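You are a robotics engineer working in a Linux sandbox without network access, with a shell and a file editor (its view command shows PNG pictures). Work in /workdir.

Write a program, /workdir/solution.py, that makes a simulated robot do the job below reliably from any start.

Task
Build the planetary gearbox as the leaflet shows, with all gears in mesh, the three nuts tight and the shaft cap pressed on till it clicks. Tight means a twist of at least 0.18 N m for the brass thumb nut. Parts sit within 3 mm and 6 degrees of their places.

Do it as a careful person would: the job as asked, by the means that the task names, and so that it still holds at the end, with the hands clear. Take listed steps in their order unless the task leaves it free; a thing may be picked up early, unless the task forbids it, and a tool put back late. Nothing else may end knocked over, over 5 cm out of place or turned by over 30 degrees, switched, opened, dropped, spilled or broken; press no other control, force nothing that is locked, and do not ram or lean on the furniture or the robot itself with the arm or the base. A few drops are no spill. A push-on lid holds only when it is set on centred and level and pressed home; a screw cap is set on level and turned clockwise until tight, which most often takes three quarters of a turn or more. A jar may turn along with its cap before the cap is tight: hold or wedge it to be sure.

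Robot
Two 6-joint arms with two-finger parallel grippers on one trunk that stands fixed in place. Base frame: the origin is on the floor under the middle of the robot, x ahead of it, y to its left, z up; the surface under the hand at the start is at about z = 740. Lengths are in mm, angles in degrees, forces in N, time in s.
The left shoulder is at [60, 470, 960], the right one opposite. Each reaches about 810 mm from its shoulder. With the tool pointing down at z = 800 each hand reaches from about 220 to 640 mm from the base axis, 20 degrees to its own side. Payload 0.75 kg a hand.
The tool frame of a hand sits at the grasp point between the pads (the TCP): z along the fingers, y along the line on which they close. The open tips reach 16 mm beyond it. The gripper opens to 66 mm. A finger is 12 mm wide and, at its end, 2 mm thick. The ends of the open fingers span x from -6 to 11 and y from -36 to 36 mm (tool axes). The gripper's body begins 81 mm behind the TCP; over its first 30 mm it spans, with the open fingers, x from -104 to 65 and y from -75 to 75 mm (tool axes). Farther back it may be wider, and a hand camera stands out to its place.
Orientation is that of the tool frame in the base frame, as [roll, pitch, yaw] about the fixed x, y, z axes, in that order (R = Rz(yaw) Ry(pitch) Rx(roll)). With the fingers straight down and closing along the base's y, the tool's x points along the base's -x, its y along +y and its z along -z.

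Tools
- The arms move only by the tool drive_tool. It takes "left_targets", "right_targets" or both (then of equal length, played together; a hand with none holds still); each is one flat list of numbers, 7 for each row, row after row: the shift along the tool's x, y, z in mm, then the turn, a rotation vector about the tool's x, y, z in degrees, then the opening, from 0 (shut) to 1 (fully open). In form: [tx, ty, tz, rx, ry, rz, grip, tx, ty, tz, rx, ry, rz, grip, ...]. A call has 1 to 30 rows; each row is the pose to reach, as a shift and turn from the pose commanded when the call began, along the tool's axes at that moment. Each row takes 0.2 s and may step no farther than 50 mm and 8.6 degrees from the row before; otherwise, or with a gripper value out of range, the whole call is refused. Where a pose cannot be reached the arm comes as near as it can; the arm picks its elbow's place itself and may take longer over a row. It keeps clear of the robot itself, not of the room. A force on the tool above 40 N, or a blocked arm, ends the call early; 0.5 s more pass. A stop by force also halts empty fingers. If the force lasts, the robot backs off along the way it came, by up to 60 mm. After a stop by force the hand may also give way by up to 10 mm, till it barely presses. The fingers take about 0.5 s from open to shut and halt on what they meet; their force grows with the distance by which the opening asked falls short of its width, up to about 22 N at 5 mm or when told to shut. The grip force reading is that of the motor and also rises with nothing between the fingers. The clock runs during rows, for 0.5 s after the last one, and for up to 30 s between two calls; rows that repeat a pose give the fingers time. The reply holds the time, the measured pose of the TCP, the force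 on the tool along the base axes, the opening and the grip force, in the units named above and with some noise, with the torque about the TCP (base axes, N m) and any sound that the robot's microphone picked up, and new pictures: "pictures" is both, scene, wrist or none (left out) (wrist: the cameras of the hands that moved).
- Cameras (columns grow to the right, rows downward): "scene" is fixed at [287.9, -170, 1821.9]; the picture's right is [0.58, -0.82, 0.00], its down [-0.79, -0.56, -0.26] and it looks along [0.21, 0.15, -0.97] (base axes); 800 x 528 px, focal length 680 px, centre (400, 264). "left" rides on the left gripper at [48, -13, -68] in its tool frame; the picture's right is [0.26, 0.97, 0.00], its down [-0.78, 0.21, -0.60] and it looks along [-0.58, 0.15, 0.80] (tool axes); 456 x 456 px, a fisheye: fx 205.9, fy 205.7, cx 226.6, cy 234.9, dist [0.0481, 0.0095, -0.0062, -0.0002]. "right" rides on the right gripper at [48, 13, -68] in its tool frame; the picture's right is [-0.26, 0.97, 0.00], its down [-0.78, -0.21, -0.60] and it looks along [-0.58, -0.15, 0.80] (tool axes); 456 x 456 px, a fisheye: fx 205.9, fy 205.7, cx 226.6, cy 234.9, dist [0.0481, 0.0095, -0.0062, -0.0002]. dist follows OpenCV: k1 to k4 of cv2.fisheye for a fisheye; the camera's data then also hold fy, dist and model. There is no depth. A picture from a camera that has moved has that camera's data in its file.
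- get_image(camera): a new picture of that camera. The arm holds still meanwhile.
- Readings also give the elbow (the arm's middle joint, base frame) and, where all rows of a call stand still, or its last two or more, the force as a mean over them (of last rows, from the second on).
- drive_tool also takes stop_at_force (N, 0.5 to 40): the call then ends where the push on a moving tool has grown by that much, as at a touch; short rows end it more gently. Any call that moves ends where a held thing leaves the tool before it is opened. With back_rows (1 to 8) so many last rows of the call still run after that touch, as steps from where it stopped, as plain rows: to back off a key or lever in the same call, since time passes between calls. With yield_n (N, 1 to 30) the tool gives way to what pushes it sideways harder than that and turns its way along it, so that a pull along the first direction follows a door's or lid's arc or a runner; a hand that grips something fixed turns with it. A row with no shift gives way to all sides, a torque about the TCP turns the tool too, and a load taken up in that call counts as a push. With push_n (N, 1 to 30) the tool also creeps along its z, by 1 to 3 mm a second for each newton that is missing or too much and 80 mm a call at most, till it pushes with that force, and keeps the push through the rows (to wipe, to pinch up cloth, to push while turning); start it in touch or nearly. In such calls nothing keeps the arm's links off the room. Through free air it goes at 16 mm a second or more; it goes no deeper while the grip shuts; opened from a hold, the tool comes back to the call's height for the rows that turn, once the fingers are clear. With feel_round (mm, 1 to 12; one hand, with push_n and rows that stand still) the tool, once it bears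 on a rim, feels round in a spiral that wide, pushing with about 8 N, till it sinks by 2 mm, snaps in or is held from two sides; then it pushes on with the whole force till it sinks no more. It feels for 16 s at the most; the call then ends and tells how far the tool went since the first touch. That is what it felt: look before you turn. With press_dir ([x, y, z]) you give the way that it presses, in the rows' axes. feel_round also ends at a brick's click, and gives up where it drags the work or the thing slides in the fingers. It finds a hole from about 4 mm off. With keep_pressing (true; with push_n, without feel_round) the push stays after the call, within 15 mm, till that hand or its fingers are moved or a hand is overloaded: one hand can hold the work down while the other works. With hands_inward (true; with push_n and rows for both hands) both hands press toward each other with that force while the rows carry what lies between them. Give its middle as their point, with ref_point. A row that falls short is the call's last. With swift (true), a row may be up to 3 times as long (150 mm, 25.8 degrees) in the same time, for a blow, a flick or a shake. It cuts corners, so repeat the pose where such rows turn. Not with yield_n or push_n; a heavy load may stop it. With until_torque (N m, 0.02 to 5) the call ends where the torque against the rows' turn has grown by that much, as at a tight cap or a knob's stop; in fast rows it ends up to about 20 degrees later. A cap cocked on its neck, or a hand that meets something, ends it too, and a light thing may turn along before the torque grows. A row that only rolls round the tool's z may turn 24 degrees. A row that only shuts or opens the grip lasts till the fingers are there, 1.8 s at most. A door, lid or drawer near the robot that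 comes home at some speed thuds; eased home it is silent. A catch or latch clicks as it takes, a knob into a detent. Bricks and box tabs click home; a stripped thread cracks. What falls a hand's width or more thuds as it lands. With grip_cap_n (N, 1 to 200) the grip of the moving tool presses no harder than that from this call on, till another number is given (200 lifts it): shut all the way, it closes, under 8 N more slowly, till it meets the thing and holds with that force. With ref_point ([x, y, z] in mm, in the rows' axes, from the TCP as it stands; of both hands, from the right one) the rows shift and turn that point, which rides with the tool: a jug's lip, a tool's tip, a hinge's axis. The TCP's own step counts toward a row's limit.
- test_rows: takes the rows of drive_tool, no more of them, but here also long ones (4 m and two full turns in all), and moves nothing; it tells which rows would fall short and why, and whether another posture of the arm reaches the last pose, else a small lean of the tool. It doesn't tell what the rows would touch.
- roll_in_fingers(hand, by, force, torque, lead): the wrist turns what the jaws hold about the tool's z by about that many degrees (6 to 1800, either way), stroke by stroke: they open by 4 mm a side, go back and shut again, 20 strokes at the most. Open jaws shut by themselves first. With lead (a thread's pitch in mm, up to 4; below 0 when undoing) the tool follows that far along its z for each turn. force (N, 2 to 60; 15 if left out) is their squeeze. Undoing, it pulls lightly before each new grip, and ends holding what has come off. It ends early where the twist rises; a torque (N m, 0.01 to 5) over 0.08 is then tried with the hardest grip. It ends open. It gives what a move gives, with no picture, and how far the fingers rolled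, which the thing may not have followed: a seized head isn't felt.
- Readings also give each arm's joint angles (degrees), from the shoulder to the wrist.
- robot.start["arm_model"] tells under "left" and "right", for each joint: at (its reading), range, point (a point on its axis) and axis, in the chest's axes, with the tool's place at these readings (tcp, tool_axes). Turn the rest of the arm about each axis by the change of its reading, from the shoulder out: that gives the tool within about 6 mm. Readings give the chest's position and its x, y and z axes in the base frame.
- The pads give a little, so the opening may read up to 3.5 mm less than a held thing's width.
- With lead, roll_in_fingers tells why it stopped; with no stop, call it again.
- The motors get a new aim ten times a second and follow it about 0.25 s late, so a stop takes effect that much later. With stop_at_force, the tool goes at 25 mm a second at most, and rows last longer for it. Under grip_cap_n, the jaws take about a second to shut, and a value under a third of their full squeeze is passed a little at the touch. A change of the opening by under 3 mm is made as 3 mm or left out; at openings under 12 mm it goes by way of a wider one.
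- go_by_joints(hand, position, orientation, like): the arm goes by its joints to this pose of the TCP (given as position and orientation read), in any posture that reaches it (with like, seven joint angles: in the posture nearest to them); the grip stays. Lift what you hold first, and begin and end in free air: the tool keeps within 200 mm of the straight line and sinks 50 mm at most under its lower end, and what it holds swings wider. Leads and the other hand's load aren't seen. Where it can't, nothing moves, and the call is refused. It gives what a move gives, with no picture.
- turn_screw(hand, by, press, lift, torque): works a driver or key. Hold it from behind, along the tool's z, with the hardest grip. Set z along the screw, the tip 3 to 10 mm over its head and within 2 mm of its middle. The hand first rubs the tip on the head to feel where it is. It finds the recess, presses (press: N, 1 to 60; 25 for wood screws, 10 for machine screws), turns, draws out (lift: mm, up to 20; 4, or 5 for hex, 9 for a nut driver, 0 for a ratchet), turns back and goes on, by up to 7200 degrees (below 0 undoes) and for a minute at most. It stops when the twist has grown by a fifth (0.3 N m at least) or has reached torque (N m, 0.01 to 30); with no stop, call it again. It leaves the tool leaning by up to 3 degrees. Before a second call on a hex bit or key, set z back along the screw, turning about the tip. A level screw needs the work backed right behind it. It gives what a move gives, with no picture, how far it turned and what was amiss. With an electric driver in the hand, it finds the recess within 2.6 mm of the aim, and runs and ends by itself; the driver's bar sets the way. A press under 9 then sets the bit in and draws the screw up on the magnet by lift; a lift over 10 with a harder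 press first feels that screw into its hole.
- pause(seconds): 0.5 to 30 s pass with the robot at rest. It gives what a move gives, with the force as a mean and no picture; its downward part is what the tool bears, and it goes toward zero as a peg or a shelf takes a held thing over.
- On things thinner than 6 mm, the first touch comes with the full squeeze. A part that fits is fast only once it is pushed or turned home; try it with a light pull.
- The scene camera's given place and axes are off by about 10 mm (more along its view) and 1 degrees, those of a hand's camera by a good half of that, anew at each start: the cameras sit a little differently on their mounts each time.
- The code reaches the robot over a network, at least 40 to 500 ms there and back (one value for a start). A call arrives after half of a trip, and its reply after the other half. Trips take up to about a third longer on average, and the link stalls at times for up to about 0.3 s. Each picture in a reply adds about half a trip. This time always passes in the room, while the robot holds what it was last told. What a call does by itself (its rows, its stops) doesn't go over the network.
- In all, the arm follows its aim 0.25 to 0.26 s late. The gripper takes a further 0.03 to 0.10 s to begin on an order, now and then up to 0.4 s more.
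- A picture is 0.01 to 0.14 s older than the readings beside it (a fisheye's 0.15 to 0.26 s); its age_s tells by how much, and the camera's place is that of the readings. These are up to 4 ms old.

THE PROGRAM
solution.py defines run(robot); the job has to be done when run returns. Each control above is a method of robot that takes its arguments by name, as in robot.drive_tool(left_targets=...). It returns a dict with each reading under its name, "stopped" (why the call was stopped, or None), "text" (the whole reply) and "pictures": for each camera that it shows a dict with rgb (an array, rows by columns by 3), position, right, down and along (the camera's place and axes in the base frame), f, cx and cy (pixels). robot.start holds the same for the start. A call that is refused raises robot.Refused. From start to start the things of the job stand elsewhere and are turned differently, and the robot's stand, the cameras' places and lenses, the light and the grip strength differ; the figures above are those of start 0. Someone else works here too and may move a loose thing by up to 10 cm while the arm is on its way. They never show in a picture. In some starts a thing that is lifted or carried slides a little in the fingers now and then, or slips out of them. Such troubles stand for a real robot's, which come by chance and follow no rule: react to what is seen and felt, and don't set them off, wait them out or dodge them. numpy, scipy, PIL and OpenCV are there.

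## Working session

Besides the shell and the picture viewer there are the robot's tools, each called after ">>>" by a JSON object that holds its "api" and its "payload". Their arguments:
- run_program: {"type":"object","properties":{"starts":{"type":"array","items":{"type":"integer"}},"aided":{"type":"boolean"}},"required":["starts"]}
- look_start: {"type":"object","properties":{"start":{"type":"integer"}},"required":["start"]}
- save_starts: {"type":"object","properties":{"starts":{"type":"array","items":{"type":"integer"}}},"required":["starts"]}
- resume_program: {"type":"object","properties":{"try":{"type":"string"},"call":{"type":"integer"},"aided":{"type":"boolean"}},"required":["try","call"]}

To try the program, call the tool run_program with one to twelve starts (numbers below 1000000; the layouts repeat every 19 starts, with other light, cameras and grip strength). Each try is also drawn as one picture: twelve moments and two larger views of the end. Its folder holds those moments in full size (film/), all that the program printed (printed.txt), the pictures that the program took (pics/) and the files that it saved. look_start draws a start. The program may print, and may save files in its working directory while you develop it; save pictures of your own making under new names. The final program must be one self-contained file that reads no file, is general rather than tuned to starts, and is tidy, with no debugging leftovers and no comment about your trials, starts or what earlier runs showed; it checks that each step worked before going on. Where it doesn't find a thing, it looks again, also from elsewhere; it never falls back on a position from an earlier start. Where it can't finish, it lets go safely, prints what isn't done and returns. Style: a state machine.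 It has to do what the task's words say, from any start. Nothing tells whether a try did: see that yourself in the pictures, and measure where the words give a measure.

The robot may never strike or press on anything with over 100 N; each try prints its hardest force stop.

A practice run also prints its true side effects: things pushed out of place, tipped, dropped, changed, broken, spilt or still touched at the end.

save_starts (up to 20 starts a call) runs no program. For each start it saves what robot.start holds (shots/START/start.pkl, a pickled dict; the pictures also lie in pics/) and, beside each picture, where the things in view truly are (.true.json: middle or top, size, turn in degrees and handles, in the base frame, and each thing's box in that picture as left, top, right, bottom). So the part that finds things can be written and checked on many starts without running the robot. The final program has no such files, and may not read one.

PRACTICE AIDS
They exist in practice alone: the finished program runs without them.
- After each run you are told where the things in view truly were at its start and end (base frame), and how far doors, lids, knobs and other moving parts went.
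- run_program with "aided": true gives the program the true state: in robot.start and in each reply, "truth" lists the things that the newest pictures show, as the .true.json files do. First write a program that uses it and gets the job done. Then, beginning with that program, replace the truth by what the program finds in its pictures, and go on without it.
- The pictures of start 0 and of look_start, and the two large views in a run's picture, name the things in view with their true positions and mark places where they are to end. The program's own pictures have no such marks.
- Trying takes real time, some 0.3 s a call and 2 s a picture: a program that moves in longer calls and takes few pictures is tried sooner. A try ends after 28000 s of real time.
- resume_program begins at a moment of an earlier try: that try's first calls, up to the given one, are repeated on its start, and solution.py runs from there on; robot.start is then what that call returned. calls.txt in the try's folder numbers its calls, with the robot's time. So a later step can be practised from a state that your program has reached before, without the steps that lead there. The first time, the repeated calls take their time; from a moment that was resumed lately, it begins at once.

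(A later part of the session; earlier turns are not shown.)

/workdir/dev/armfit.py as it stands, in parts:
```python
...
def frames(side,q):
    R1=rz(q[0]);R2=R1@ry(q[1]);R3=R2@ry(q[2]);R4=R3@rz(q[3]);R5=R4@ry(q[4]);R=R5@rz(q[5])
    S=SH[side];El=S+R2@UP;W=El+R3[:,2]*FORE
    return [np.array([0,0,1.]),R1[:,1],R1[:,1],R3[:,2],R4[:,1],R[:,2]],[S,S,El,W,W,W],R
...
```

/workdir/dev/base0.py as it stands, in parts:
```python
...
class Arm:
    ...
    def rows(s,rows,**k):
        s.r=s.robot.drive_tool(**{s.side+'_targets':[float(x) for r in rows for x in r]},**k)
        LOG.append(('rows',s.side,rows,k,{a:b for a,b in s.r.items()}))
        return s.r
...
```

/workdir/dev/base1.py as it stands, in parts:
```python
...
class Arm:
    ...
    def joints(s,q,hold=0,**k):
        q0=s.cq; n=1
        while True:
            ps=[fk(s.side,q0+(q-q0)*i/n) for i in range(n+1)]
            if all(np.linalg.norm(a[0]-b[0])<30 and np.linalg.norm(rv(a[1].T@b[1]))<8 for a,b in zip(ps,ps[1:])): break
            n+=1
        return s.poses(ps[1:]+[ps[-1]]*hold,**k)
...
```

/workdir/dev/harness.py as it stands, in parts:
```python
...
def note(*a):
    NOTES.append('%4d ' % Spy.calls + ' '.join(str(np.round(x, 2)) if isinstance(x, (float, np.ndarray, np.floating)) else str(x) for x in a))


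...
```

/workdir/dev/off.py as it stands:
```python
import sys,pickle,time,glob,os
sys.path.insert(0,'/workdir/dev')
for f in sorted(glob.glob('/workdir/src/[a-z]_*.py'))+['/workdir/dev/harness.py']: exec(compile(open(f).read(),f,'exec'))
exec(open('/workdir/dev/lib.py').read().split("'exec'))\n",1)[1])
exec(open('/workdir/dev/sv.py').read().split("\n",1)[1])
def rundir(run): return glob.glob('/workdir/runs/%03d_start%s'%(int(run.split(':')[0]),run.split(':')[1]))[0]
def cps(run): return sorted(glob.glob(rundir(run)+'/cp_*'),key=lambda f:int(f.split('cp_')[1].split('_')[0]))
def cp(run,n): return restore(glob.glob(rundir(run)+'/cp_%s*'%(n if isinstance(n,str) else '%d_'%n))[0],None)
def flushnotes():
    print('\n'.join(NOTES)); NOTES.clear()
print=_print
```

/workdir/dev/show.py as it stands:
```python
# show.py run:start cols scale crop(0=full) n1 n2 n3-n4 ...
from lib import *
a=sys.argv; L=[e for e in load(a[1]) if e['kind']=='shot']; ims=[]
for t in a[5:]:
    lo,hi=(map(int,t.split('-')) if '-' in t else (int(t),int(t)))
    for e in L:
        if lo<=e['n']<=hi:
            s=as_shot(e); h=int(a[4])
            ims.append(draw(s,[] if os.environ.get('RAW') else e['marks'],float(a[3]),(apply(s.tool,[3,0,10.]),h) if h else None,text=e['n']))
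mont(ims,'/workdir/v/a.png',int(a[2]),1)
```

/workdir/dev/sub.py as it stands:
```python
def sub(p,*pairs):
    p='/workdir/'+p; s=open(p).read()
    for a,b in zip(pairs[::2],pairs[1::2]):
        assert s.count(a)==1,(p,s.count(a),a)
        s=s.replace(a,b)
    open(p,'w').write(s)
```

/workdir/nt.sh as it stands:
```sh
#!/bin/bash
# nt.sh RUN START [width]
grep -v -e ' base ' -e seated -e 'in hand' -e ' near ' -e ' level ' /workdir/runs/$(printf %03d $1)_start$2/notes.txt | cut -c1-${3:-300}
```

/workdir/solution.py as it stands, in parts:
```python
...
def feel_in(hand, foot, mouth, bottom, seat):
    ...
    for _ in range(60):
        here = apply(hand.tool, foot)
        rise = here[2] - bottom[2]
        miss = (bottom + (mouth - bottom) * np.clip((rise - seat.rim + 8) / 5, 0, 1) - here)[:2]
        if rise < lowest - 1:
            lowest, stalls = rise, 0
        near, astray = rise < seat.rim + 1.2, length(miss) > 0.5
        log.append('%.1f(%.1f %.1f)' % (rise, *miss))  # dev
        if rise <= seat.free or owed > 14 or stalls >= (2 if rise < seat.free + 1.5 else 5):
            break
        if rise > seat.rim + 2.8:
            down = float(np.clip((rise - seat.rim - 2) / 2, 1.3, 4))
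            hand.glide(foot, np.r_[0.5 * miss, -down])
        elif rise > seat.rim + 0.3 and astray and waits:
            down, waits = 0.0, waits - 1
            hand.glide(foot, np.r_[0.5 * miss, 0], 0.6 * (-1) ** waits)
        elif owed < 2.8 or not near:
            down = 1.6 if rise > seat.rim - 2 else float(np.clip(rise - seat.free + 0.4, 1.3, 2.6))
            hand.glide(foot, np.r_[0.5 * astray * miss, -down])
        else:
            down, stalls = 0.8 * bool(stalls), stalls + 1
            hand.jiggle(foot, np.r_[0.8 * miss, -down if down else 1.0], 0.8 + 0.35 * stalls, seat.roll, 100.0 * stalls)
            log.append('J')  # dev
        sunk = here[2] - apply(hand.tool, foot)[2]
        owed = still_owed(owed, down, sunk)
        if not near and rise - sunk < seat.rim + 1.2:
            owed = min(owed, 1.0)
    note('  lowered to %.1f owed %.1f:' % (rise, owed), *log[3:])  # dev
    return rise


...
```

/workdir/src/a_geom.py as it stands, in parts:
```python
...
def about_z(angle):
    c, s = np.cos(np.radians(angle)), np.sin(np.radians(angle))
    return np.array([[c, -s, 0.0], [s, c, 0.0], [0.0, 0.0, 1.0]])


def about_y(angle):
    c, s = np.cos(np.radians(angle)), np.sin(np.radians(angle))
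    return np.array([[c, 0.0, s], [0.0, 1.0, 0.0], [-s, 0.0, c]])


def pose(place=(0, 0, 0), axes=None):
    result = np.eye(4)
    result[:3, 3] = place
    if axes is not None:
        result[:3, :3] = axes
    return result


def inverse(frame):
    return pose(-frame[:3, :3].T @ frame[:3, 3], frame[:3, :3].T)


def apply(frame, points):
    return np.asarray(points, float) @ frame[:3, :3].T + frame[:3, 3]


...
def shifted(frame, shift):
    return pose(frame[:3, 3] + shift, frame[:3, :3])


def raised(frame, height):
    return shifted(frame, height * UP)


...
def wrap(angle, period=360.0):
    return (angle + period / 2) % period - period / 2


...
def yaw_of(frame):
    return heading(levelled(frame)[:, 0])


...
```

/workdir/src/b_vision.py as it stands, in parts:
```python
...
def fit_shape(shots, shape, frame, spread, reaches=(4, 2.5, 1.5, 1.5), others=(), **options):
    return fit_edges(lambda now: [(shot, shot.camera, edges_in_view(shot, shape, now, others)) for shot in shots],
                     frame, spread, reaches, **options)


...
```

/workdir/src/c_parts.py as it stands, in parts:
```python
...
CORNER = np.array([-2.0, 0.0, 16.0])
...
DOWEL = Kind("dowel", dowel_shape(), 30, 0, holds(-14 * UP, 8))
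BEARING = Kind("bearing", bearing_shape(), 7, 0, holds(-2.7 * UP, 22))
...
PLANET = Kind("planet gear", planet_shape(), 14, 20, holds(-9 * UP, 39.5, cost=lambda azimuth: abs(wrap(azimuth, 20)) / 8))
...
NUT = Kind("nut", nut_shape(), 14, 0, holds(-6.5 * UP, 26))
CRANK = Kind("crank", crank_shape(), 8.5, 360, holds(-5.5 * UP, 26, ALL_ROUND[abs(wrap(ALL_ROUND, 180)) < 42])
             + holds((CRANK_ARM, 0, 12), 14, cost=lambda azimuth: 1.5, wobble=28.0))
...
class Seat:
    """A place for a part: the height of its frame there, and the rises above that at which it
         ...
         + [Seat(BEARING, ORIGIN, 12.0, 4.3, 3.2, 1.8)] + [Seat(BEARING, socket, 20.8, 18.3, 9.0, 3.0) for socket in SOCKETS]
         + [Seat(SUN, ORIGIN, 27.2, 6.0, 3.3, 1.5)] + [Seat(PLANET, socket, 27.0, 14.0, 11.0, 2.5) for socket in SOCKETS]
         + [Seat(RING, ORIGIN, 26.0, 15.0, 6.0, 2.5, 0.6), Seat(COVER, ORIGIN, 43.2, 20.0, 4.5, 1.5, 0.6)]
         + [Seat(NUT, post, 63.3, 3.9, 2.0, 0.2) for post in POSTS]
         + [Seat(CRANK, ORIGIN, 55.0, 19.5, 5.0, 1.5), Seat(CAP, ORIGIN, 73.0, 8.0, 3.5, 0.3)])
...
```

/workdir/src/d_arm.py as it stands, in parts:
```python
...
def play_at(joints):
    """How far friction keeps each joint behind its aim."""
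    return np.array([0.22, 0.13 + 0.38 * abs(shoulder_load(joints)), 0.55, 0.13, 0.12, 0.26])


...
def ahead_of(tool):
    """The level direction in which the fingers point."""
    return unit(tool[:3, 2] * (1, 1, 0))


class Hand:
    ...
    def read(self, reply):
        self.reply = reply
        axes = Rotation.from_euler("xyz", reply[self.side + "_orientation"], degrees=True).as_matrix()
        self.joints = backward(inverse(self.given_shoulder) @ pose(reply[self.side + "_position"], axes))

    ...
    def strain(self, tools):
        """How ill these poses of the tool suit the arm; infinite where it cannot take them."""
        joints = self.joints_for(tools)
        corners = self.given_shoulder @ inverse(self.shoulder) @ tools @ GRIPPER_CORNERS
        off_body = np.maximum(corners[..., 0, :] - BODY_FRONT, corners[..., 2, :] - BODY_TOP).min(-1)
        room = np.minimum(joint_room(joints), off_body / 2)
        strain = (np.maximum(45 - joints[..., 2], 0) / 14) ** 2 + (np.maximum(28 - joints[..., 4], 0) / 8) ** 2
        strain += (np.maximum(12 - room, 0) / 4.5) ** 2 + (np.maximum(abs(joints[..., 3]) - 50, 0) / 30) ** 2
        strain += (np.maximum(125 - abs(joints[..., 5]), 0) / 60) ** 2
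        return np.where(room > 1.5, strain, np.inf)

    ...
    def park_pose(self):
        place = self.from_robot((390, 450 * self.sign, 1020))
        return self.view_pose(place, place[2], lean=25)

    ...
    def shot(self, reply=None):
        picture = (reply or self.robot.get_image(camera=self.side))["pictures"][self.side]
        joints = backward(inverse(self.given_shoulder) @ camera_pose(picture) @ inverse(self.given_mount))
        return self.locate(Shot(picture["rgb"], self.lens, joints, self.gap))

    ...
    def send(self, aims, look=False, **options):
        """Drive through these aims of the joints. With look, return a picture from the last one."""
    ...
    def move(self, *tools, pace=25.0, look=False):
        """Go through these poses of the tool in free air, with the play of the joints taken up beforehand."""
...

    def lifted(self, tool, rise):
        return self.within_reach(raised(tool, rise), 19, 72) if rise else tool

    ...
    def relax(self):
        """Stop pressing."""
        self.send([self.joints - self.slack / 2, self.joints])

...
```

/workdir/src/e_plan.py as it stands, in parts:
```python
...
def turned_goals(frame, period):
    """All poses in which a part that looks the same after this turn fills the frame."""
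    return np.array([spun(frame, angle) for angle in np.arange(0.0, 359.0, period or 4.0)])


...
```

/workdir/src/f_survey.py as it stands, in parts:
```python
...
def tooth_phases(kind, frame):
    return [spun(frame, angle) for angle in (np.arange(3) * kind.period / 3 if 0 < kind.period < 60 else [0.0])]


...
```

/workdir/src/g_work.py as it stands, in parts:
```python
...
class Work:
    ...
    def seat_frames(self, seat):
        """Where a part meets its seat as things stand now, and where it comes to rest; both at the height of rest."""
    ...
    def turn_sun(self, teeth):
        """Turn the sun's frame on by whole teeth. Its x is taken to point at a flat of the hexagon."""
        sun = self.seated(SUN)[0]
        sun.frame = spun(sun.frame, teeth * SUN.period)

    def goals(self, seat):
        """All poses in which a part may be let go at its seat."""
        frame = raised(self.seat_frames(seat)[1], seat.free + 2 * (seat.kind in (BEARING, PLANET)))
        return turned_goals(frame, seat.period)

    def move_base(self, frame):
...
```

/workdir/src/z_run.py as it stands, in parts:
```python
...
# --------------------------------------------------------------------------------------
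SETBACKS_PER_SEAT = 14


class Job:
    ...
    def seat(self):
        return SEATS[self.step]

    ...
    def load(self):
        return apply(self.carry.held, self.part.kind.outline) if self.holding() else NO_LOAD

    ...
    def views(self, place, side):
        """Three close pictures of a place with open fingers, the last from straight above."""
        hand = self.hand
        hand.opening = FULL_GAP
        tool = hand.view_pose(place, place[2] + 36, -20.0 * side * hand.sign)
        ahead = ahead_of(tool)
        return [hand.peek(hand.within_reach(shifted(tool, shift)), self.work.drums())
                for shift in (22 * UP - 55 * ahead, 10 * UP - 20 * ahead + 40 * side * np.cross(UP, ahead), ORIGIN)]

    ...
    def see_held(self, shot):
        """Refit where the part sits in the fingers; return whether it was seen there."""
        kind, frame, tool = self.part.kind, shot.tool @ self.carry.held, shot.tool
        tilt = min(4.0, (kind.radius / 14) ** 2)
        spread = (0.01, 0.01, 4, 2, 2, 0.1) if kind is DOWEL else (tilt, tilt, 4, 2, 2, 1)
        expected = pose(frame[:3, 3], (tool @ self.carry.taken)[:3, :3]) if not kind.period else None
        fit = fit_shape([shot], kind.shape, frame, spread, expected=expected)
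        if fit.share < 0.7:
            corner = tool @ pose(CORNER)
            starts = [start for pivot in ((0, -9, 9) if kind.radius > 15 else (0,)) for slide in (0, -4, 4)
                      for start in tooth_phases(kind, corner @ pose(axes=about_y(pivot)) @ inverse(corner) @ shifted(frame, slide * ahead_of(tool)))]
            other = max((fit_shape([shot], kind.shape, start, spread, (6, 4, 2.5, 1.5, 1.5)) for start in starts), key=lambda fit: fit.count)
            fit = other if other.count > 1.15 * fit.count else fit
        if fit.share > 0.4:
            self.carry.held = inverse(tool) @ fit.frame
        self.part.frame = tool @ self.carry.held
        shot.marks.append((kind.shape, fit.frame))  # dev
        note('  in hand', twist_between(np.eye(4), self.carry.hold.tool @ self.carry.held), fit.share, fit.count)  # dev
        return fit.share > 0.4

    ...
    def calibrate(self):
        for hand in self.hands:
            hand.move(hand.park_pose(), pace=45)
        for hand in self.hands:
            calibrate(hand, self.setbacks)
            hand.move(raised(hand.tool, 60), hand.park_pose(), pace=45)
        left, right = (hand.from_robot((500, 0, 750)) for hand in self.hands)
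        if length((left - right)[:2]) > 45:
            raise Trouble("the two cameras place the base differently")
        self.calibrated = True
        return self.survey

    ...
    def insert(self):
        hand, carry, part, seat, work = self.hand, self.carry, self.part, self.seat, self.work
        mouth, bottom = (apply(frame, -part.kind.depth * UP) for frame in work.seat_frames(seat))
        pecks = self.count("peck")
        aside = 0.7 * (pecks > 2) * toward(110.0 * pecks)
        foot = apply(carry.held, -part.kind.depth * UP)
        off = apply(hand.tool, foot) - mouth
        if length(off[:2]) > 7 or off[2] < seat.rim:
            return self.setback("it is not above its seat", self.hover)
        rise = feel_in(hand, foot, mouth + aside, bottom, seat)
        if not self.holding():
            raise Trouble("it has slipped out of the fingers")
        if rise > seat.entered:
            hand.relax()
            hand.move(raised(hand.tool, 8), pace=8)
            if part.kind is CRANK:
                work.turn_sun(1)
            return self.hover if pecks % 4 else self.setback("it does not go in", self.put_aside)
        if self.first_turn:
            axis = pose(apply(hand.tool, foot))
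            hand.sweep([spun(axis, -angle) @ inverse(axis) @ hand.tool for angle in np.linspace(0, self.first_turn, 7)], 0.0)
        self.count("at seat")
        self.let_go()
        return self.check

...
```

```bash
cd /workdir && ./nt.sh 55 46 220 | sed -n '/== choose 13/,/== choose 16/p' | head -70; echo; ./nt.sh 55 47 260 | sed -n '/== choose 17/,$p' | head -40
```

```text
 628 == choose 13 right t 1304.3
 628 == locate 13 right t 1304.3
 633   sighted 0.71 [ -90.  -150.     5.5]
 633   measured [ -90.18 -149.78    6.97] lean 0.0 yaw 0.05 0.79 224
 633 == take 13 left t 1327.0
 633   carry left 4.28  [34. 66. 64.] lean 44 width 26 [ -55.   65.   48.  -26.   28. -149.] [ -31.   44.   78.  -52.   28. -113.]
 637   beside 0.23
 638   gripped 0.23 24.2
 640 == hover 13 left t 1340.4
 643 == insert 13 left t 1348.2
 652   lowered to -0.9 owed 1.1: 5.9(0.0 -0.7) 4.4(0.0 -0.4) 3.0(0.0 -0.3) 2.0(0.4 -0.3) 2.1(0.2 -0.2) 2.0(-0.4 -0.2) J -0.9(-1.4 0.6)
 656 == check 13 left t 1365.4
 659   result [ 1.46 -0.85 -0.35] lean 0.29 yaw -25.67 0.94 238
 659 == tighten 13 left t 1373.0
 659 == advance 13 left t 1373.0
 659 == find_base 14 left t 1373.0
 660 == choose 14 left t 1375.7
 660 == locate 14 left t 1375.7
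 665   sighted 0.66 [ -92.  -214.     5.5]
 665   measured [ -91.08 -213.92    6.94] lean 0.0 yaw 0.0 0.93 249
 665 == take 14 right t 1399.7
 665   carry right 3.19  [-76.  -1.  64.] lean 28 width 26 [ 45.  31. 113. -51.  26. -85.] [  54.   43.   74.  -12.   36. -154.]
 669   beside 0.08
 670   gripped 0.08 24.7
 672 == hover 14 right t 1412.0
 675 == insert 14 right t 1418.9
 693   lowered to 1.5 owed 6.7: 4.4(0.6 -0.4) 4.5(0.2 -0.1) 4.7(-0.2 -0.8) 4.2(0.2 -0.8) 3.8(-1.0 -0.0) 3.7(-1.1 -0.0) 3.7(-1.1 -0.6) J 3.7(-0.2 -0.4) J 3.4(0.1 -0.9) J 3.5(0.0 -0.6) J 3.5(0.2 0.0) J 3.2(0.1 -0.8) J 2.7(
 697 == check 14 right t 1455.9
 700   result [ 0.93  0.97 -5.44] lean 0.07 yaw 9.58 0.23 62
 700 PRINT nut: it is not in its seat
 700 !! it is not in its seat
 700 == search 14 right t 1462.9
 705   search 0.62@-113,95 0.20@-255,-64 0.20@96,77
 705 == locate 14 left t 1485.4
 711   sighted 0.61 [-115.16   97.87    5.5 ]
 711   measured [-114.84   98.04    0.26] lean 0.0 yaw 0.4 0.68 180
 711 == take 14 right t 1512.1
 711   carry right 4.25  [-78.  -5.  64.] lean 33 width 26 [  61.   60.   56.  -15.   32. -153.] [  54.   40.   81.  -20.   27. -146.]
 720   beside -1.18
 721   gripped -1.18 24.7
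 723 == hover 14 right t 1530.8
 726 == insert 14 right t 1538.1
 736   lowered to 0.1 owed 2.6: 7.2(-0.5 -1.3) 2.9(0.7 2.2) 2.8(-0.1 -0.3) 2.8(0.0 -1.4) J 1.2(1.1 -0.2) 1.2(1.1 -0.5) J 1.2(0.3 -0.5) J 0.1(0.4 0.1)
 740 == check 14 right t 1559.0
 743   result [ 1.28  0.16 -4.69] lean 0.05 yaw -48.84 0.19 51
 743 PRINT nut: it is not in its seat
 743 !! it is not in its seat
 743 == search 14 right t 1566.2
 748   search 0.45@-96,-29 0.42@69,64 0.20@-252,-93
 748 == locate 14 left t 1588.7
 754   sighted 0.46 [-98.85 -29.34   5.5 ]
 754   measured [-98.38 -29.21   5.89] lean 31.33 yaw -1.21 0.86 228
 754 == locate 14 right t 1614.1
 760   sighted 0.44 [-98.86 -28.25   5.5 ]
 760   measured [-97.85 -29.75   4.88] lean 30.94 yaw -2.44 0.94 233
 760 == take 14 left t 1643.0
 760   carry left 7.33  [-78.  -3.  64.] lean 41 width 26 [-48.  61.  46. -16.  65. -78.] [ -43.   39.   86.  -51.   28. -112.]
 765   beside 0.74
 766   gripped 0.74 24.7
 768 == hover 14 left t 1660.0
 771 == insert 14 left t 1668.5
 781   lowered to -0.3 owed 1.8: 6.6(-0.7 0.5) 5.6(0.2 0.4) 4.6(0.4 -0.0) 3.7(-0.1 -0.3) 2.1(-0.0 -0.3) 1.1(-0.1 -0.3) 1.0(-0.2 -0.3) J -0.3(-0.2 -0.4)
 785 == check 14 left t 1687.2
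 788   result [ 0.31  2.12 -1.04] lean 0.09 yaw 29.76 0.89 217
 788 == tighten 14 left t 1694.7
 788 == advance 14 left t 1694.7
 788 == find_base 15 left t 1694.7
 789 == choose 15 left t 1697.4
 789 == locate 15 left t 1697.4
 794   sighted 0.45 [-154.  -348.     5.5]

 763 == choose 17 right t 1356.5
 763 == locate 17 right t 1356.5
 766   sighted 0.45 [-124.  -404.     6.5]
 766   measured [-125.46 -403.49    5.16] lean 0.0 yaw -0.0 0.89 152
 766 == take 17 right t 1366.5
 766   carry right 4.21  [-3. -1. 73.] lean 28 width 19 [ -3.  23. 129.  54.  34.  55.] [ 42.  56.  46.  15.  53. 149.]
 771   beside -1.6
 772   gripped -1.6 17.9
 774 == hover 17 right t 1378.2
 777 == insert 17 right t 1384.5
 783   lowered to 0.0 owed 1.6: 5.1(0.9 -0.0) 4.1(0.6 0.2) J 2.2(0.3 1.0) 0.0(0.2 1.6)
 786 == check 17 right t 1394.3
 789   result [ 0.12 -0.31  4.35] lean 0.08 yaw -2.24 0.56 90
 789 PRINT cap: it does not sit right
 789 !! it does not sit right
 789 == take 17 right t 1399.9
 789   carry right 2.41  [-3. -0. 74.] lean 37 width 19 [ 43.  48.  64.  15.  33. 156.] [ 40.  52.  58.  29.  42. 131.]
 794   beside -0.56
 795   gripped -0.56 0.0
 795 PRINT cap: the fingers have not got it
 795 !! the fingers have not got it
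 795 == recover 17 right t 1407.4
 797 == check 17 right t 1410.5
 800   result [-2.26  0.67 -0.86] lean 0.03 yaw -2.24 0.19 33
 800 PRINT cap: it is not in its seat
 800 !! it is not in its seat
 800 == search 17 right t 1415.9
 804   search
 804 == check 17 left t 1428.8
 807   result [-0.07 -0.65  9.05] lean 0.03 yaw -2.24 0.2 34
 807 PRINT cap: it is not in its seat
 807 !! it is not in its seat
 807 == search 17 left t 1435.0
 810   search
 810 == survey 17 left t 1441.8
 829 cap
 829 == choose 17 right t 1489.2
 829 PRINT cap: none is in sight
 829 !! none is in sight
 829 == survey 17 right t 1489.2
```

```bash
cd /workdir && for d in runs/050_* runs/055_* runs/048_*; do awk -v d=$d '/== insert 1[345] /{s=1} s&&/lowered to/{l=$1" "$4" owed "$6; n=gsub(/ J/,""); l=l" J"n} s&&/result/{print d, l, substr($0,6,80); s=0} s&&/== hover/{print d,l,"RETRY"; s=0}' $d/notes.txt; done | sed 's/runs\///' | cut -c1-130
```

```text
050_start1 631 0.1 owed 1.4: J1   result [-0.2   0.4   1.42] lean 0.17 yaw -24.06 0.84 191
050_start1 667 0.4 owed 4.1: J2   result [ 0.33  0.18 -0.5 ] lean 0.17 yaw 2.95 0.88 234
050_start1 706 -0.3 owed 3.3: J1   result [0.66 0.41 0.22] lean 0.14 yaw -55.63 0.92 223
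050_start14 626 -0.6 owed 0.8: J0   result [-0.11 -0.22 -0.81] lean 0.07 yaw 12.19 0.78 207
050_start14 664 -0.4 owed 3.2: J3   result [-0.06 -0.02  1.62] lean 0.09 yaw -60.65 0.71 166
050_start14 721 0.2 owed 2.0: J0   result [-0.15  0.04 -0.52] lean 0.19 yaw -4.21 0.97 255
050_start15 617 0.4 owed 3.4: J3   result [0.18 0.06 1.96] lean 0.1 yaw 12.36 0.77 202
050_start15 659 1.1 owed 4.8: J6   result [0.3  0.65 0.38] lean 0.05 yaw -122.56 0.95 223
050_start15 699 0.9 owed 5.1: J7   result [ 0.1   0.22 -0.15] lean 0.28 yaw 9.83 0.91 245
050_start2 666 0.3 owed 3.5: J2   result [ 0.14 -0.36  0.25] lean 0.24 yaw 15.64 0.91 240
050_start2 702 0.2 owed 4.6: J4   result [0.31 0.52 0.28] lean 0.16 yaw 5.15 0.94 252
050_start2 745 0.4 owed 4.1: J4   result [ 0.2  -0.01  0.06] lean 0.1 yaw 113.27 0.89 235
050_start3 654 0.2 owed 3.9: J1   result [-0.03 -0.08  1.33] lean 0.16 yaw -28.15 0.91 209
050_start3 684 0.2 owed 1.6: J1   result [ 0.04 -0.01  0.43] lean 0.15 yaw -3.52 0.96 235
050_start3 707 -15.7 owed -0.0: J0   result [ 2.04 -2.35  8.03] lean 0.03 yaw -116.56 0.09 20
050_start4 674 -0.7 owed 3.0: J5   result [-0.91  0.92  0.28] lean 0.28 yaw 10.49 0.85 197
050_start4 713 0.3 owed 3.9: J4   result [ 0.11 -1.22  0.19] lean 0.24 yaw -8.63 0.87 199
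050_start4 747 -0.2 owed 3.4: J4   result [1.47 0.36 0.23] lean 0.17 yaw -60.56 0.92 211
050_start5 747 0.1 owed 3.0: J1   result [-0.77  0.13  2.04] lean 0.11 yaw 40.72 0.67 166
050_start5 791 0.2 owed 4.0: J1   result [-0.34  0.85 -0.07] lean 0.05 yaw 24.14 0.98 259
050_start5 849 0.1 owed 3.0: J1   result [-1.    0.85  1.65] lean 0.07 yaw -3.76 0.82 214
050_start7 600 -0.3 owed 0.4: J1   result [-0.31 -0.02 -0.26] lean 0.22 yaw -11.25 0.88 205
050_start7 657 0.1 owed 4.2: J2   result [ 0.03 -0.57 -0.16] lean 0.1 yaw 45.1 0.85 224
050_start7 716 -0.4 owed 2.5: J1   result [-0.4   0.5   0.59] lean 0.1 yaw -4.65 0.88 231
050_start8 565 0.3 owed 4.3: J2   result [-0.11 -0.05  0.31] lean 0.24 yaw -20.23 0.94 232
050_start8 606 0.6 owed 4.3: J2   result [-0.15  0.59 -0.19] lean 0.27 yaw 7.43 0.94 247
050_start8 645 0.1 owed 3.8: J3   result [-0.08 -0.08  0.37] lean 0.32 yaw -139.17 0.9 216
055_start38 555 1.1 owed 4.0: J2   result [-0.1   0.9  -0.18] lean 0.11 yaw -29.22 0.97 226
055_start38 588 0.1 owed 3.7: J1   result [0.15 0.41 0.31] lean 0.19 yaw -15.25 1.0 240
055_start38 617 0.0 owed 1.2: J0   result [0.86 0.85 0.04] lean 0.23 yaw -33.49 0.98 240
055_start39 762 0.0 owed 2.1: J0   result [ 0.14 -0.1   0.55] lean 0.12 yaw 7.96 0.91 238
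055_start39 798 0.5 owed 4.2: J2   result [0.45 0.98 0.34] lean 0.24 yaw 5.15 0.81 199
055_start39 829 -1.2 owed 0.3: J0   result [-0.15  0.07  1.02] lean 0.01 yaw -122.06 0.77 192
055_start41 616 -0.0 owed 2.3: J0   result [ 0.27 -0.37 -0.26] lean 0.27 yaw -20.2 0.96 242
055_start41 651 -0.0 owed 2.5: J1   result [ 0.11  0.68 -0.2 ] lean 0.11 yaw 3.63 0.96 259
055_start41 703 -0.2 owed 2.0: J2   result [-0.44 -0.22  0.01] lean 0.13 yaw -151.32 0.98 231
055_start43 602 -0.7 owed 1.3: J0   result [-0.64 -0.07 -0.25] lean 0.05 yaw -9.8 0.95 223
055_start43 637 -0.8 owed 2.0: J1   result [-0.19 -0.71  0.5 ] lean 0.11 yaw -112.65 0.94 218
055_start43 697 0.1 owed 1.9: J1   result [-0.23  0.04 -0.3 ] lean 0.16 yaw -12.17 0.96 252
055_start46 652 -0.9 owed 1.1: J1   result [ 1.46 -0.85 -0.35] lean 0.29 yaw -25.67 0.94 238
055_start46 693 1.5 owed 6.7: J9   result [ 0.93  0.97 -5.44] lean 0.07 yaw 9.58 0.23 62
055_start46 736 0.1 owed 2.6: J3   result [ 1.28  0.16 -4.69] lean 0.05 yaw -48.84 0.19 51
055_start46 781 -0.3 owed 1.8: J1   result [ 0.31  2.12 -1.04] lean 0.09 yaw 29.76 0.89 217
055_start46 816 -0.1 owed 2.8: J1   result [-1.59 -0.51  0.75] lean 0.22 yaw -129.74 0.99 229
055_start47 637 -0.4 owed 2.7: J3   result [ 0.19 -0.04 -0.21] lean 0.18 yaw 12.34 0.91 239
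055_start47 671 0.2 owed 3.4: J2   result [-0.12  1.17 -0.48] lean 0.09 yaw -11.46 0.98 237
055_start47 702 0.1 owed 1.4: J1   result [-0.29  0.    0.19] lean 0.15 yaw -47.06 0.93 212
055_start50 687 -0.2 owed 3.5: J2   result [-0.07 -0.28  0.29] lean 0.17 yaw 16.98 0.97 253
055_start50 723 -0.1 owed 2.7: J1   result [0.22 0.4  0.34] lean 0.06 yaw -126.96 0.97 222
055_start50 761 2.4 owed 6.5: J6 RETRY
055_start50 781 0.5 owed 4.3: J2   result [ 0.48  0.19 -0.1 ] lean 0.19 yaw 149.54 0.91 239
055_start51 626 -0.4 owed 4.5: J6   result [ 1.28 -0.82 -0.15] lean 0.09 yaw 5.21 0.97 255
055_start51 666 0.2 owed 3.9: J2   result [ 0.04  2.32 -0.31] lean 0.24 yaw 5.52 0.94 247
055_start51 705 0.3 owed 3.5: J6   result [-1.57 -1.1   1.2 ] lean 0.18 yaw 31.57 0.89 232
055_start54 648 0.2 owed 0.0: J0   result [-0.35  0.1   0.08] lean 0.15 yaw -4.89 0.76 201
055_start54 683 -0.1 owed 2.7: J1   result [-0.15  0.1  -0.25] lean 0.09 yaw 31.51 0.92 244
055_start54 747 0.1 owed 2.8: J3   result [-0.59  0.24  0.2 ] lean 0.18 yaw -3.45 0.74 192
048_start17 601 4.1 owed 6.5: J5 RETRY
048_start17 620 3.6 owed 6.3: J5 RETRY
048_start17 638 -0.3 owed 3.2: J5   result [-2.64  1.51  0.43] lean 0.24 yaw -15.09 0.86 210
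048_start19 579 0.8 owed 4.2: J3   result [-0.06  0.01  1.19] lean 0.27 yaw -19.35 0.87 201
048_start5 608 0.2 owed 2.2: J3   result [-0.11 -0.45  0.79] lean 0.06 yaw 28.55 0.63 166
048_start5 791 -0.5 owed 3.2: J3   result [0.85 0.64 0.05] lean 0.07 yaw 48.96 0.73 183
048_start5 1018 -0.0 owed 2.7: J0   result [-1.61  0.37  3.46] lean 0.11 yaw -1.63 0.63 160
048_start6 630 0.2 owed 2.7: J1   result [-0.18 -0.04 -0.4 ] lean 0.23 yaw 12.11 0.88 233
048_start6 864 -0.1 owed 0.0: J0   result [-1.34  0.39 -0.5 ] lean 0.0 yaw -5.36 0.04 10
```

```bash
cd /workdir/dev && python3 show.py 55:46 4 2 200 672 674 675 700 && grep -n -e '^ 67[0-9]' -e '^ 69[0-9]' ../runs/055_start46/notes.txt | cut -c1-700
```

```text
521: 670   gripped 0.08 24.7
522: 672   in hand [-0.16  0.78  0.18  0.2  -0.13  0.15] 0.78 69
523: 672 == hover 14 right t 1412.0
524: 673   in hand [-0.2   0.77  0.18  0.13 -0.02  0.23] 0.72 64
525: 673   base [ 0.1  -0.09  1.89 -1.81  1.32  0.26] 0.73 274
526: 673   seated sun gear [-0.36  0.1  -1.55] 0.36 25
527: 675   in hand [-0.18  0.8   0.18  0.18 -0.09  0.52] 0.76 68
528: 675   base [ 0.1  -0.08  1.94 -2.02  1.21  0.37] 0.82 256
529: 675 == insert 14 right t 1418.9
530: 693   lowered to 1.5 owed 6.7: 4.4(0.6 -0.4) 4.5(0.2 -0.1) 4.7(-0.2 -0.8) 4.2(0.2 -0.8) 3.8(-1.0 -0.0) 3.7(-1.1 -0.0) 3.7(-1.1 -0.6) J 3.7(-0.2 -0.4) J 3.4(0.1 -0.9) J 3.5(0.0 -0.6) J 3.5(0.2 0.0) J 3.2(0.1 -0.8) J 2.7(0.4 -0.6) J 2.3(0.7 -1.2) J 1.9(1.5 0.2) J 1.5(1.1 0.3)
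531: 697 == check 14 right t 1455.9
```

View /workdir/v/a.png

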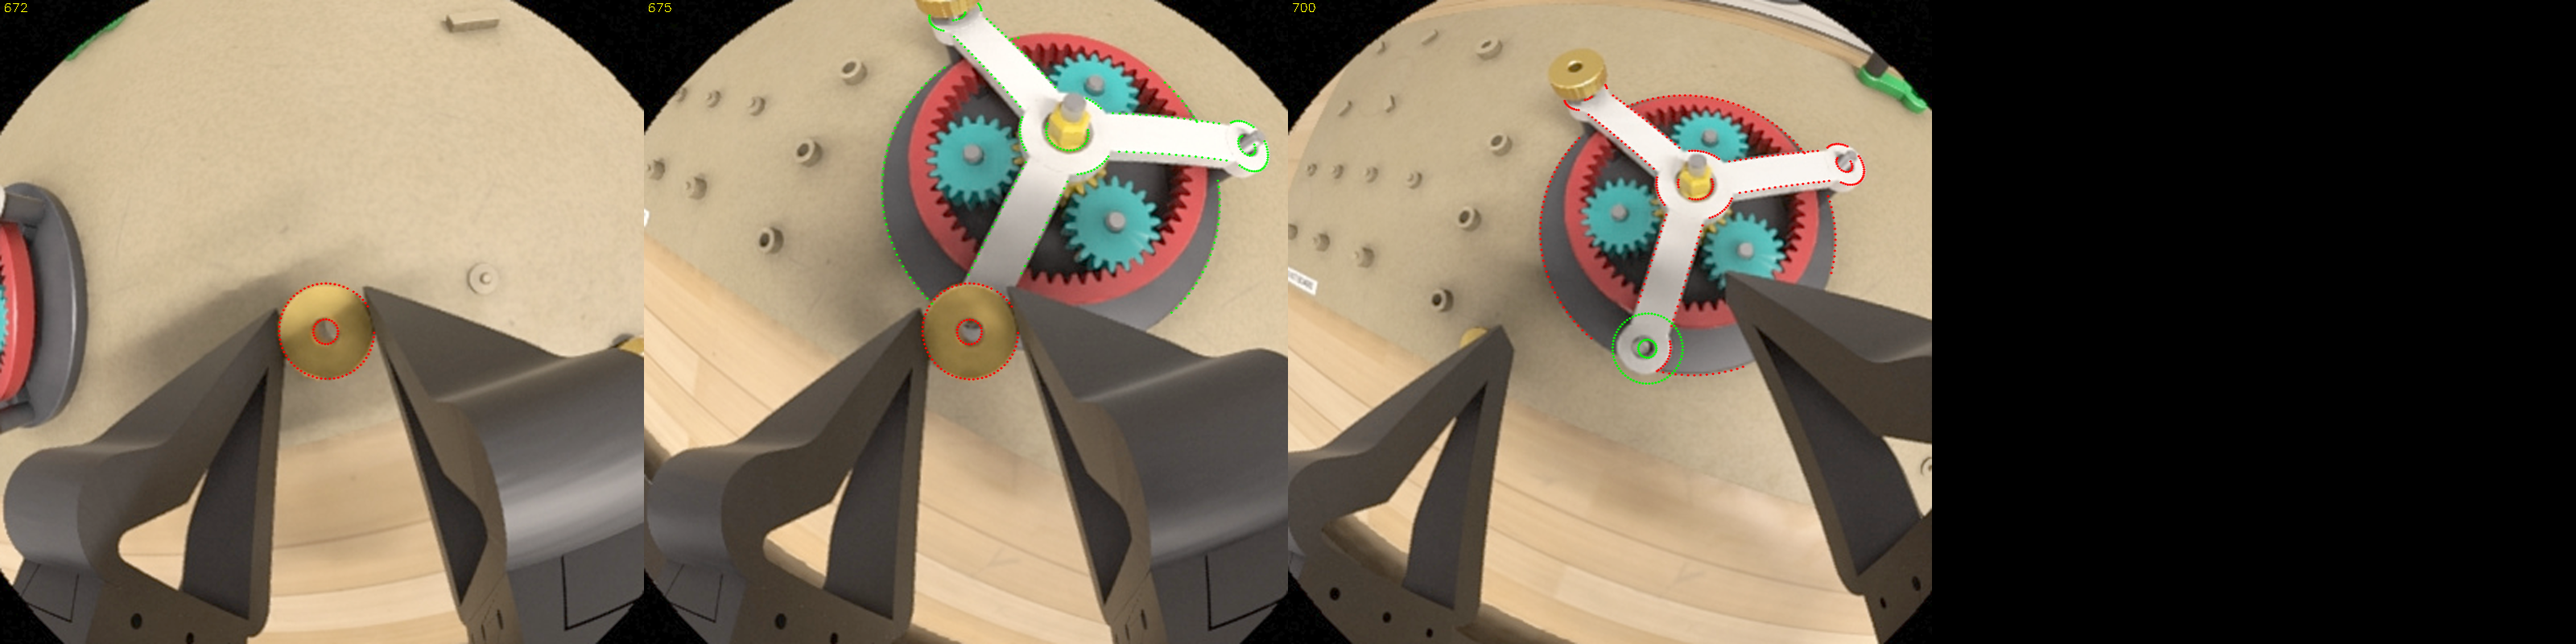

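```bash
cd /workdir/dev && cat > q.py <<'E'
from off import *
L=load('55:47')
for e in L:
    if e['kind']=='call' and 777<=e['n']<=787:
        r=e['r']; k=e['k']; rows=np.array(k.get('right_targets')).reshape(-1,7)
        print(e['n'],len(rows),rows[-1].round(1),r['right_position'],r['right_joint angles'],r['right_force'],r['right_finger_gap'])
E
python3 q.py
```

```text
777 3 [-4.5 -2.1 10.1  0.2 -0.2 -0.2  0. ] [515.9, 1.4, 847.1] [42.0, 54.5, 0.0, 47.5, 16.3, 54.2, 144.2] [0.0, -0.2, 2.4] 17.9
778 1 [-0.2  0.8  1.4 -0.2  0.2 -0.   0. ] [515.2, 0.7, 842.2] [42.0, 54.9, 0.0, 47.4, 16.3, 54.3, 144.2] [-7.2, -6.8, 0.3] 17.9
779 1 [ 0.1  1.   1.9 -0.3  0.3 -0.   0. ] [516.0, 2.2, 842.7] [42.0, 55.1, 0.0, 47.2, 16.5, 54.0, 143.9] [-1.8, -2.0, 0.8] 17.9
780 1 [-0.6  0.9  1.5 -0.2  0.  -0.   0. ] [517.0, 2.0, 840.8] [42.0, 55.3, 0.0, 47.2, 16.2, 53.7, 143.9] [-6.5, -6.1, 0.2] 17.9
781 1 [-1.1  0.4  2.4 -0.1  0.  -0.   0. ] [517.4, 2.1, 839.8] [42.0, 55.4, 0.0, 47.1, 16.2, 53.6, 143.9] [-5.6, -5.8, 0.6] 17.9
782 7 [ 0.7  0.4 -0.8 -0.1  0.1 -0.   0. ] [517.8, 2.0, 837.9] [42.0, 55.6, 0.0, 47.1, 16.0, 53.3, 143.5] [-7.1, -7.4, 0.6] 17.9
783 1 [-0.7 -0.   2.3  0.   0.2  0.   0. ] [518.2, 2.2, 835.7] [42.0, 55.9, 0.0, 46.9, 16.0, 53.3, 143.5] [-7.1, -6.5, 1.0] 17.9
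784 2 [ 5.6  2.9 -8.3 -0.2  0.1 -0.6  0. ] [519.8, 4.4, 843.9] [42.0, 55.9, 0.0, 45.4, 16.0, 54.5, 143.5] [-6.5, -5.7, 0.2] 17.9
785 1 [0.  0.  0.  0.  0.  0.  0.4] [518.8, 4.2, 843.6] [42.0, 55.9, 0.0, 45.3, 16.1, 54.9, 143.5] [-6.1, -5.6, -1.3] 25.8
786 3 [ 25.5   2.1 -38.5  -0.3   1.1  -0.4   0.4] [519.7, 5.4, 872.2] [42.0, 55.2, 0.0, 41.1, 15.3, 59.9, 144.8] [1.2, 0.7, -2.9] 25.8
787 7 [-40.6  -4.4 -35.4  -3.    6.8   6.1   1. ] [498.0, -40.1, 890.9] [39.8, 37.1, 0.0, 74.3, 23.7, 38.5, 139.9] [7.3, 5.2, -1.0] 65.7
```

```bash
cd /workdir && cat > /tmp/e1.py <<'E'
exec(open('dev/sub.py').read())
sub('src/z_run.py', '''        kind, frame, tool = self.part.kind, shot.tool @ self.carry.held, shot.tool
        tilt = min(4.0, (kind.radius / 14) ** 2)
        spread = (0.01, 0.01, 4, 2, 2, 0.1) if kind is DOWEL else (tilt, tilt, 4, 2, 2, 1)
        expected = pose(frame[:3, 3], (tool @ self.carry.taken)[:3, :3]) if not kind.period else None
        fit = fit_shape([shot], kind.shape, frame, spread, expected=expected)
        if fit.share < 0.7:
            corner = tool @ pose(CORNER)
            starts = [start for pivot in ((0, -9, 9) if kind.radius > 15 else (0,)) for slide in (0, -4, 4)
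                      for start in tooth_phases(kind, corner @ pose(axes=about_y(pivot)) @ inverse(corner) @ shifted(frame, slide * ahead_of(tool)))]
            other = max((fit_shape([shot], kind.shape, start, spread, (6, 4, 2.5, 1.5, 1.5)) for start in starts), key=lambda fit: fit.count)
            fit = other if other.count > 1.15 * fit.count else fit
        if fit.share > 0.4:
            self.carry.held = inverse(tool) @ fit.frame
        self.part.frame = tool @ self.carry.held
''', '''        kind, carry, tool = self.part.kind, self.carry, shot.tool
        frame, pivot = tool @ carry.held, pose(carry.hold.point, about_z(carry.hold.azimuth))
        tilt = min(4.0, (kind.radius / 14) ** 2)

        def refit(start, *reaches):
            return fit_shape([shot], kind.shape, start, (min(tilt, 1.5), 1.3 * tilt, 4, 3, 0.3, 3), *reaches,
                             expected=tool @ carry.taken, pivot=pivot)
        fit = refit(frame)
        if fit.share < 0.7:
            starts = [start for angle in ((0, -9, 9) if kind.radius > 15 else (0,)) for slide in SLIDES
                      for start in tooth_phases(kind, frame @ pivot @ pose(slide, about_y(angle)) @ inverse(pivot))]
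            other = max((refit(start, (6, 4, 2.5, 1.5, 1.5)) for start in starts), key=lambda fit: fit.count)
            fit = other if other.count > 1.15 * fit.count else fit
        if fit.share > 0.4:
            carry.held = inverse(tool) @ fit.frame
        self.part.frame = tool @ carry.held
''', '''SETBACKS_PER_SEAT = 14
''', '''SETBACKS_PER_SEAT = 14
SLIDES = (0, 0, 0), (-4, 0, 0), (4, 0, 0), (0, 0, -5), (0, 0, -10)
''', '''        hand = self.hand
        hand.relax()
        self.part.frame''', '''        hand = self.hand
        self.part.frame''', '''        for hand in self.hands:
            hand.move(hand.park_pose(), pace=45)
''', '''        for hand in self.hands:
            hand.face_ahead()
            hand.move(hand.park_pose(), pace=45)
''', '''            if part.kind is CRANK:
                work.turn_sun(1)''', '''            if part.kind is CRANK and pecks > 1 and rise < 13:
                work.turn_sun(1)''')
sub('src/d_arm.py', '''    def lifted(self, tool, rise):''', '''    def face_ahead(self):
        """Swing an arm that points outward round to the front, folded, since things may stand beside the worktop."""
        if self.sign * self.joints[0] > 15:
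            self.send([np.array([waist, -50, 135, 0, 95, self.joints[5]]) for waist in (self.joints[0], 0)])
            self.slack = np.clip(self.slack, -play_at(self.joints), play_at(self.joints))

    def lifted(self, tool, rise):''', '''strain = (np.maximum(45 - joints[..., 2], 0) / 14) ** 2''', '''strain = (np.maximum(55 - joints[..., 2], 0) / 16) ** 2''')
sub('src/h_skills.py', '''stalls >= (2 if rise < seat.free + 1.5 else 5)''', '''stalls >= (2 if rise < seat.free + 1.5 else 7)''',
 '''0.8 + 0.35 * stalls, seat.roll''', '''min(0.8 + 0.35 * stalls, 2.5), seat.roll''',
 '''    note('  lowered to %.1f owed %.1f:' % (rise, owed), *log[3:])  # dev
    return rise''', '''    if owed > 7.5:
        hand.relax()
    note('  lowered to %.1f owed %.1f:' % (rise, owed), *log[3:])  # dev
    return apply(hand.tool, foot)[2] - bottom[2]''')
sub('src/c_parts.py', 'Seat(PLANET, socket, 27.0, 14.0, 11.0, 2.5)', 'Seat(PLANET, socket, 27.0, 14.0, 6.8, 2.5)', 'Seat(NUT, post, 63.3, 3.9, 2.0, 0.2)', 'Seat(NUT, post, 63.3, 3.9, 1.25, 0.2)')
sub('src/g_work.py', '''        frame = raised(self.seat_frames(seat)[1], seat.free + 2 * (seat.kind in (BEARING, PLANET)))
        return turned_goals(frame, seat.period)
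''', '''        frames = turned_goals(raised(self.seat_frames(seat)[1], seat.free + 2 * (seat.kind in (BEARING, PLANET))), seat.period)
        return frames[[self.off_arm(frame) < 33 for frame in frames]] if seat.kind is CRANK else frames

    def off_arm(self, frame):
        """The angle from a frame's x to the nearest arm of the cover. The crank droops unless it lies over one."""
        return abs(wrap(yaw_of(frame) - yaw_of(self.base) - 60, 120))
''')
E
python3 /tmp/e1.py; ./nt.sh 55 55 200 | sed -n 20,50p; grep 'in hand' runs/055_start55/notes.txt | head -8; cd dev; RAW=1 python3 show.py 55:55 6 5 40 48-66
```

```text
  41 ring gear 0.51@166,334
  41 crank 0.43@156,-82 0.20@154,-114
  41 sun gear 0.55@112,202
  41 planet gear 0.72@-86,310 0.71@-90,184 0.49@-182,166
  41 bearing 0.61@-18,390 0.59@-16,270 0.58@-16,210 0.57@-18,330
  41 cap 0.56@-66,-332
  41 nut 0.67@-90,-216 0.65@-92,-386 0.38@-148,-258 0.24@-166,-526
  41 dowel 0.50@-38,140 0.49@20,140 0.43@-94,140 0.28@-134,330
  41 == choose 0 right t 125.8
  41 == locate 0 right t 125.8
  45   sighted 0.63 [ 20.  140.   21.5]
  45   measured [ 19.58 140.5   20.52] lean 0.0 yaw -0.0 0.88 68
  45 == take 0 left t 145.4
  45   carry left 3.78  [36.  0. 34.] lean 33 width 8 [ -26.   43.   86.  -44.   28. -109.] [ -38.   59.   51.  -23.   39. -142.]
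  51   beside -1.77
  52   gripped -1.77 6.7
  54 == hover 0 left t 158.1
  57 == insert 0 left t 165.2
  61   lowered to 21.6 owed 15.5: 21.8(-2.1 1.6) 21.6(-2.4 2.4)
  63 == hover 0 left t 171.6
  66 == insert 0 left t 176.6
  70   lowered to 21.4 owed 15.0: 21.6(-1.5 2.5) 21.4(-2.2 2.6)
  72 == hover 0 left t 182.9
  75 == insert 0 left t 189.2
  80   lowered to 18.9 owed 14.1: 20.3(-1.7 2.9) 19.3(-2.8 2.7) 18.9(-2.9 2.2)
  82 == hover 0 left t 196.5
  85 == insert 0 left t 202.3
  90   lowered to 19.9 owed 15.0: 20.1(-1.6 1.7) 20.0(-2.4 1.8) 19.9(-2.8 2.0)
  92 PRINT dowel: it does not go in
  92 !! it does not go in
  92 == put_aside 0 left t 209.6
  54   in hand [-0.27 -0.23 -0.21  0.72 -1.59  2.83] 0.3 9
  55   in hand [-0.27 -0.23 -0.21  0.72 -1.59  2.83] 0.38 11
  57   in hand [-0.27 -0.23 -0.21  0.72 -1.59  2.83] 0.34 10
  64   in hand [-0.27 -0.23 -0.21  4.25 -4.22  2.88] 0.56 15
  66   in hand [-0.27 -0.23 -0.21  4.25 -4.22  2.88] 0.33 9
  73   in hand [-0.27 -0.23 -0.21  4.1  -3.29  2.87] 0.5 13
  75   in hand [-0.27 -0.23 -0.21  2.08  0.14  2.88] 0.48 12
  83   in hand [-0.27 -0.23 -0.21  2.07 -0.38  2.88] 0.56 14
```

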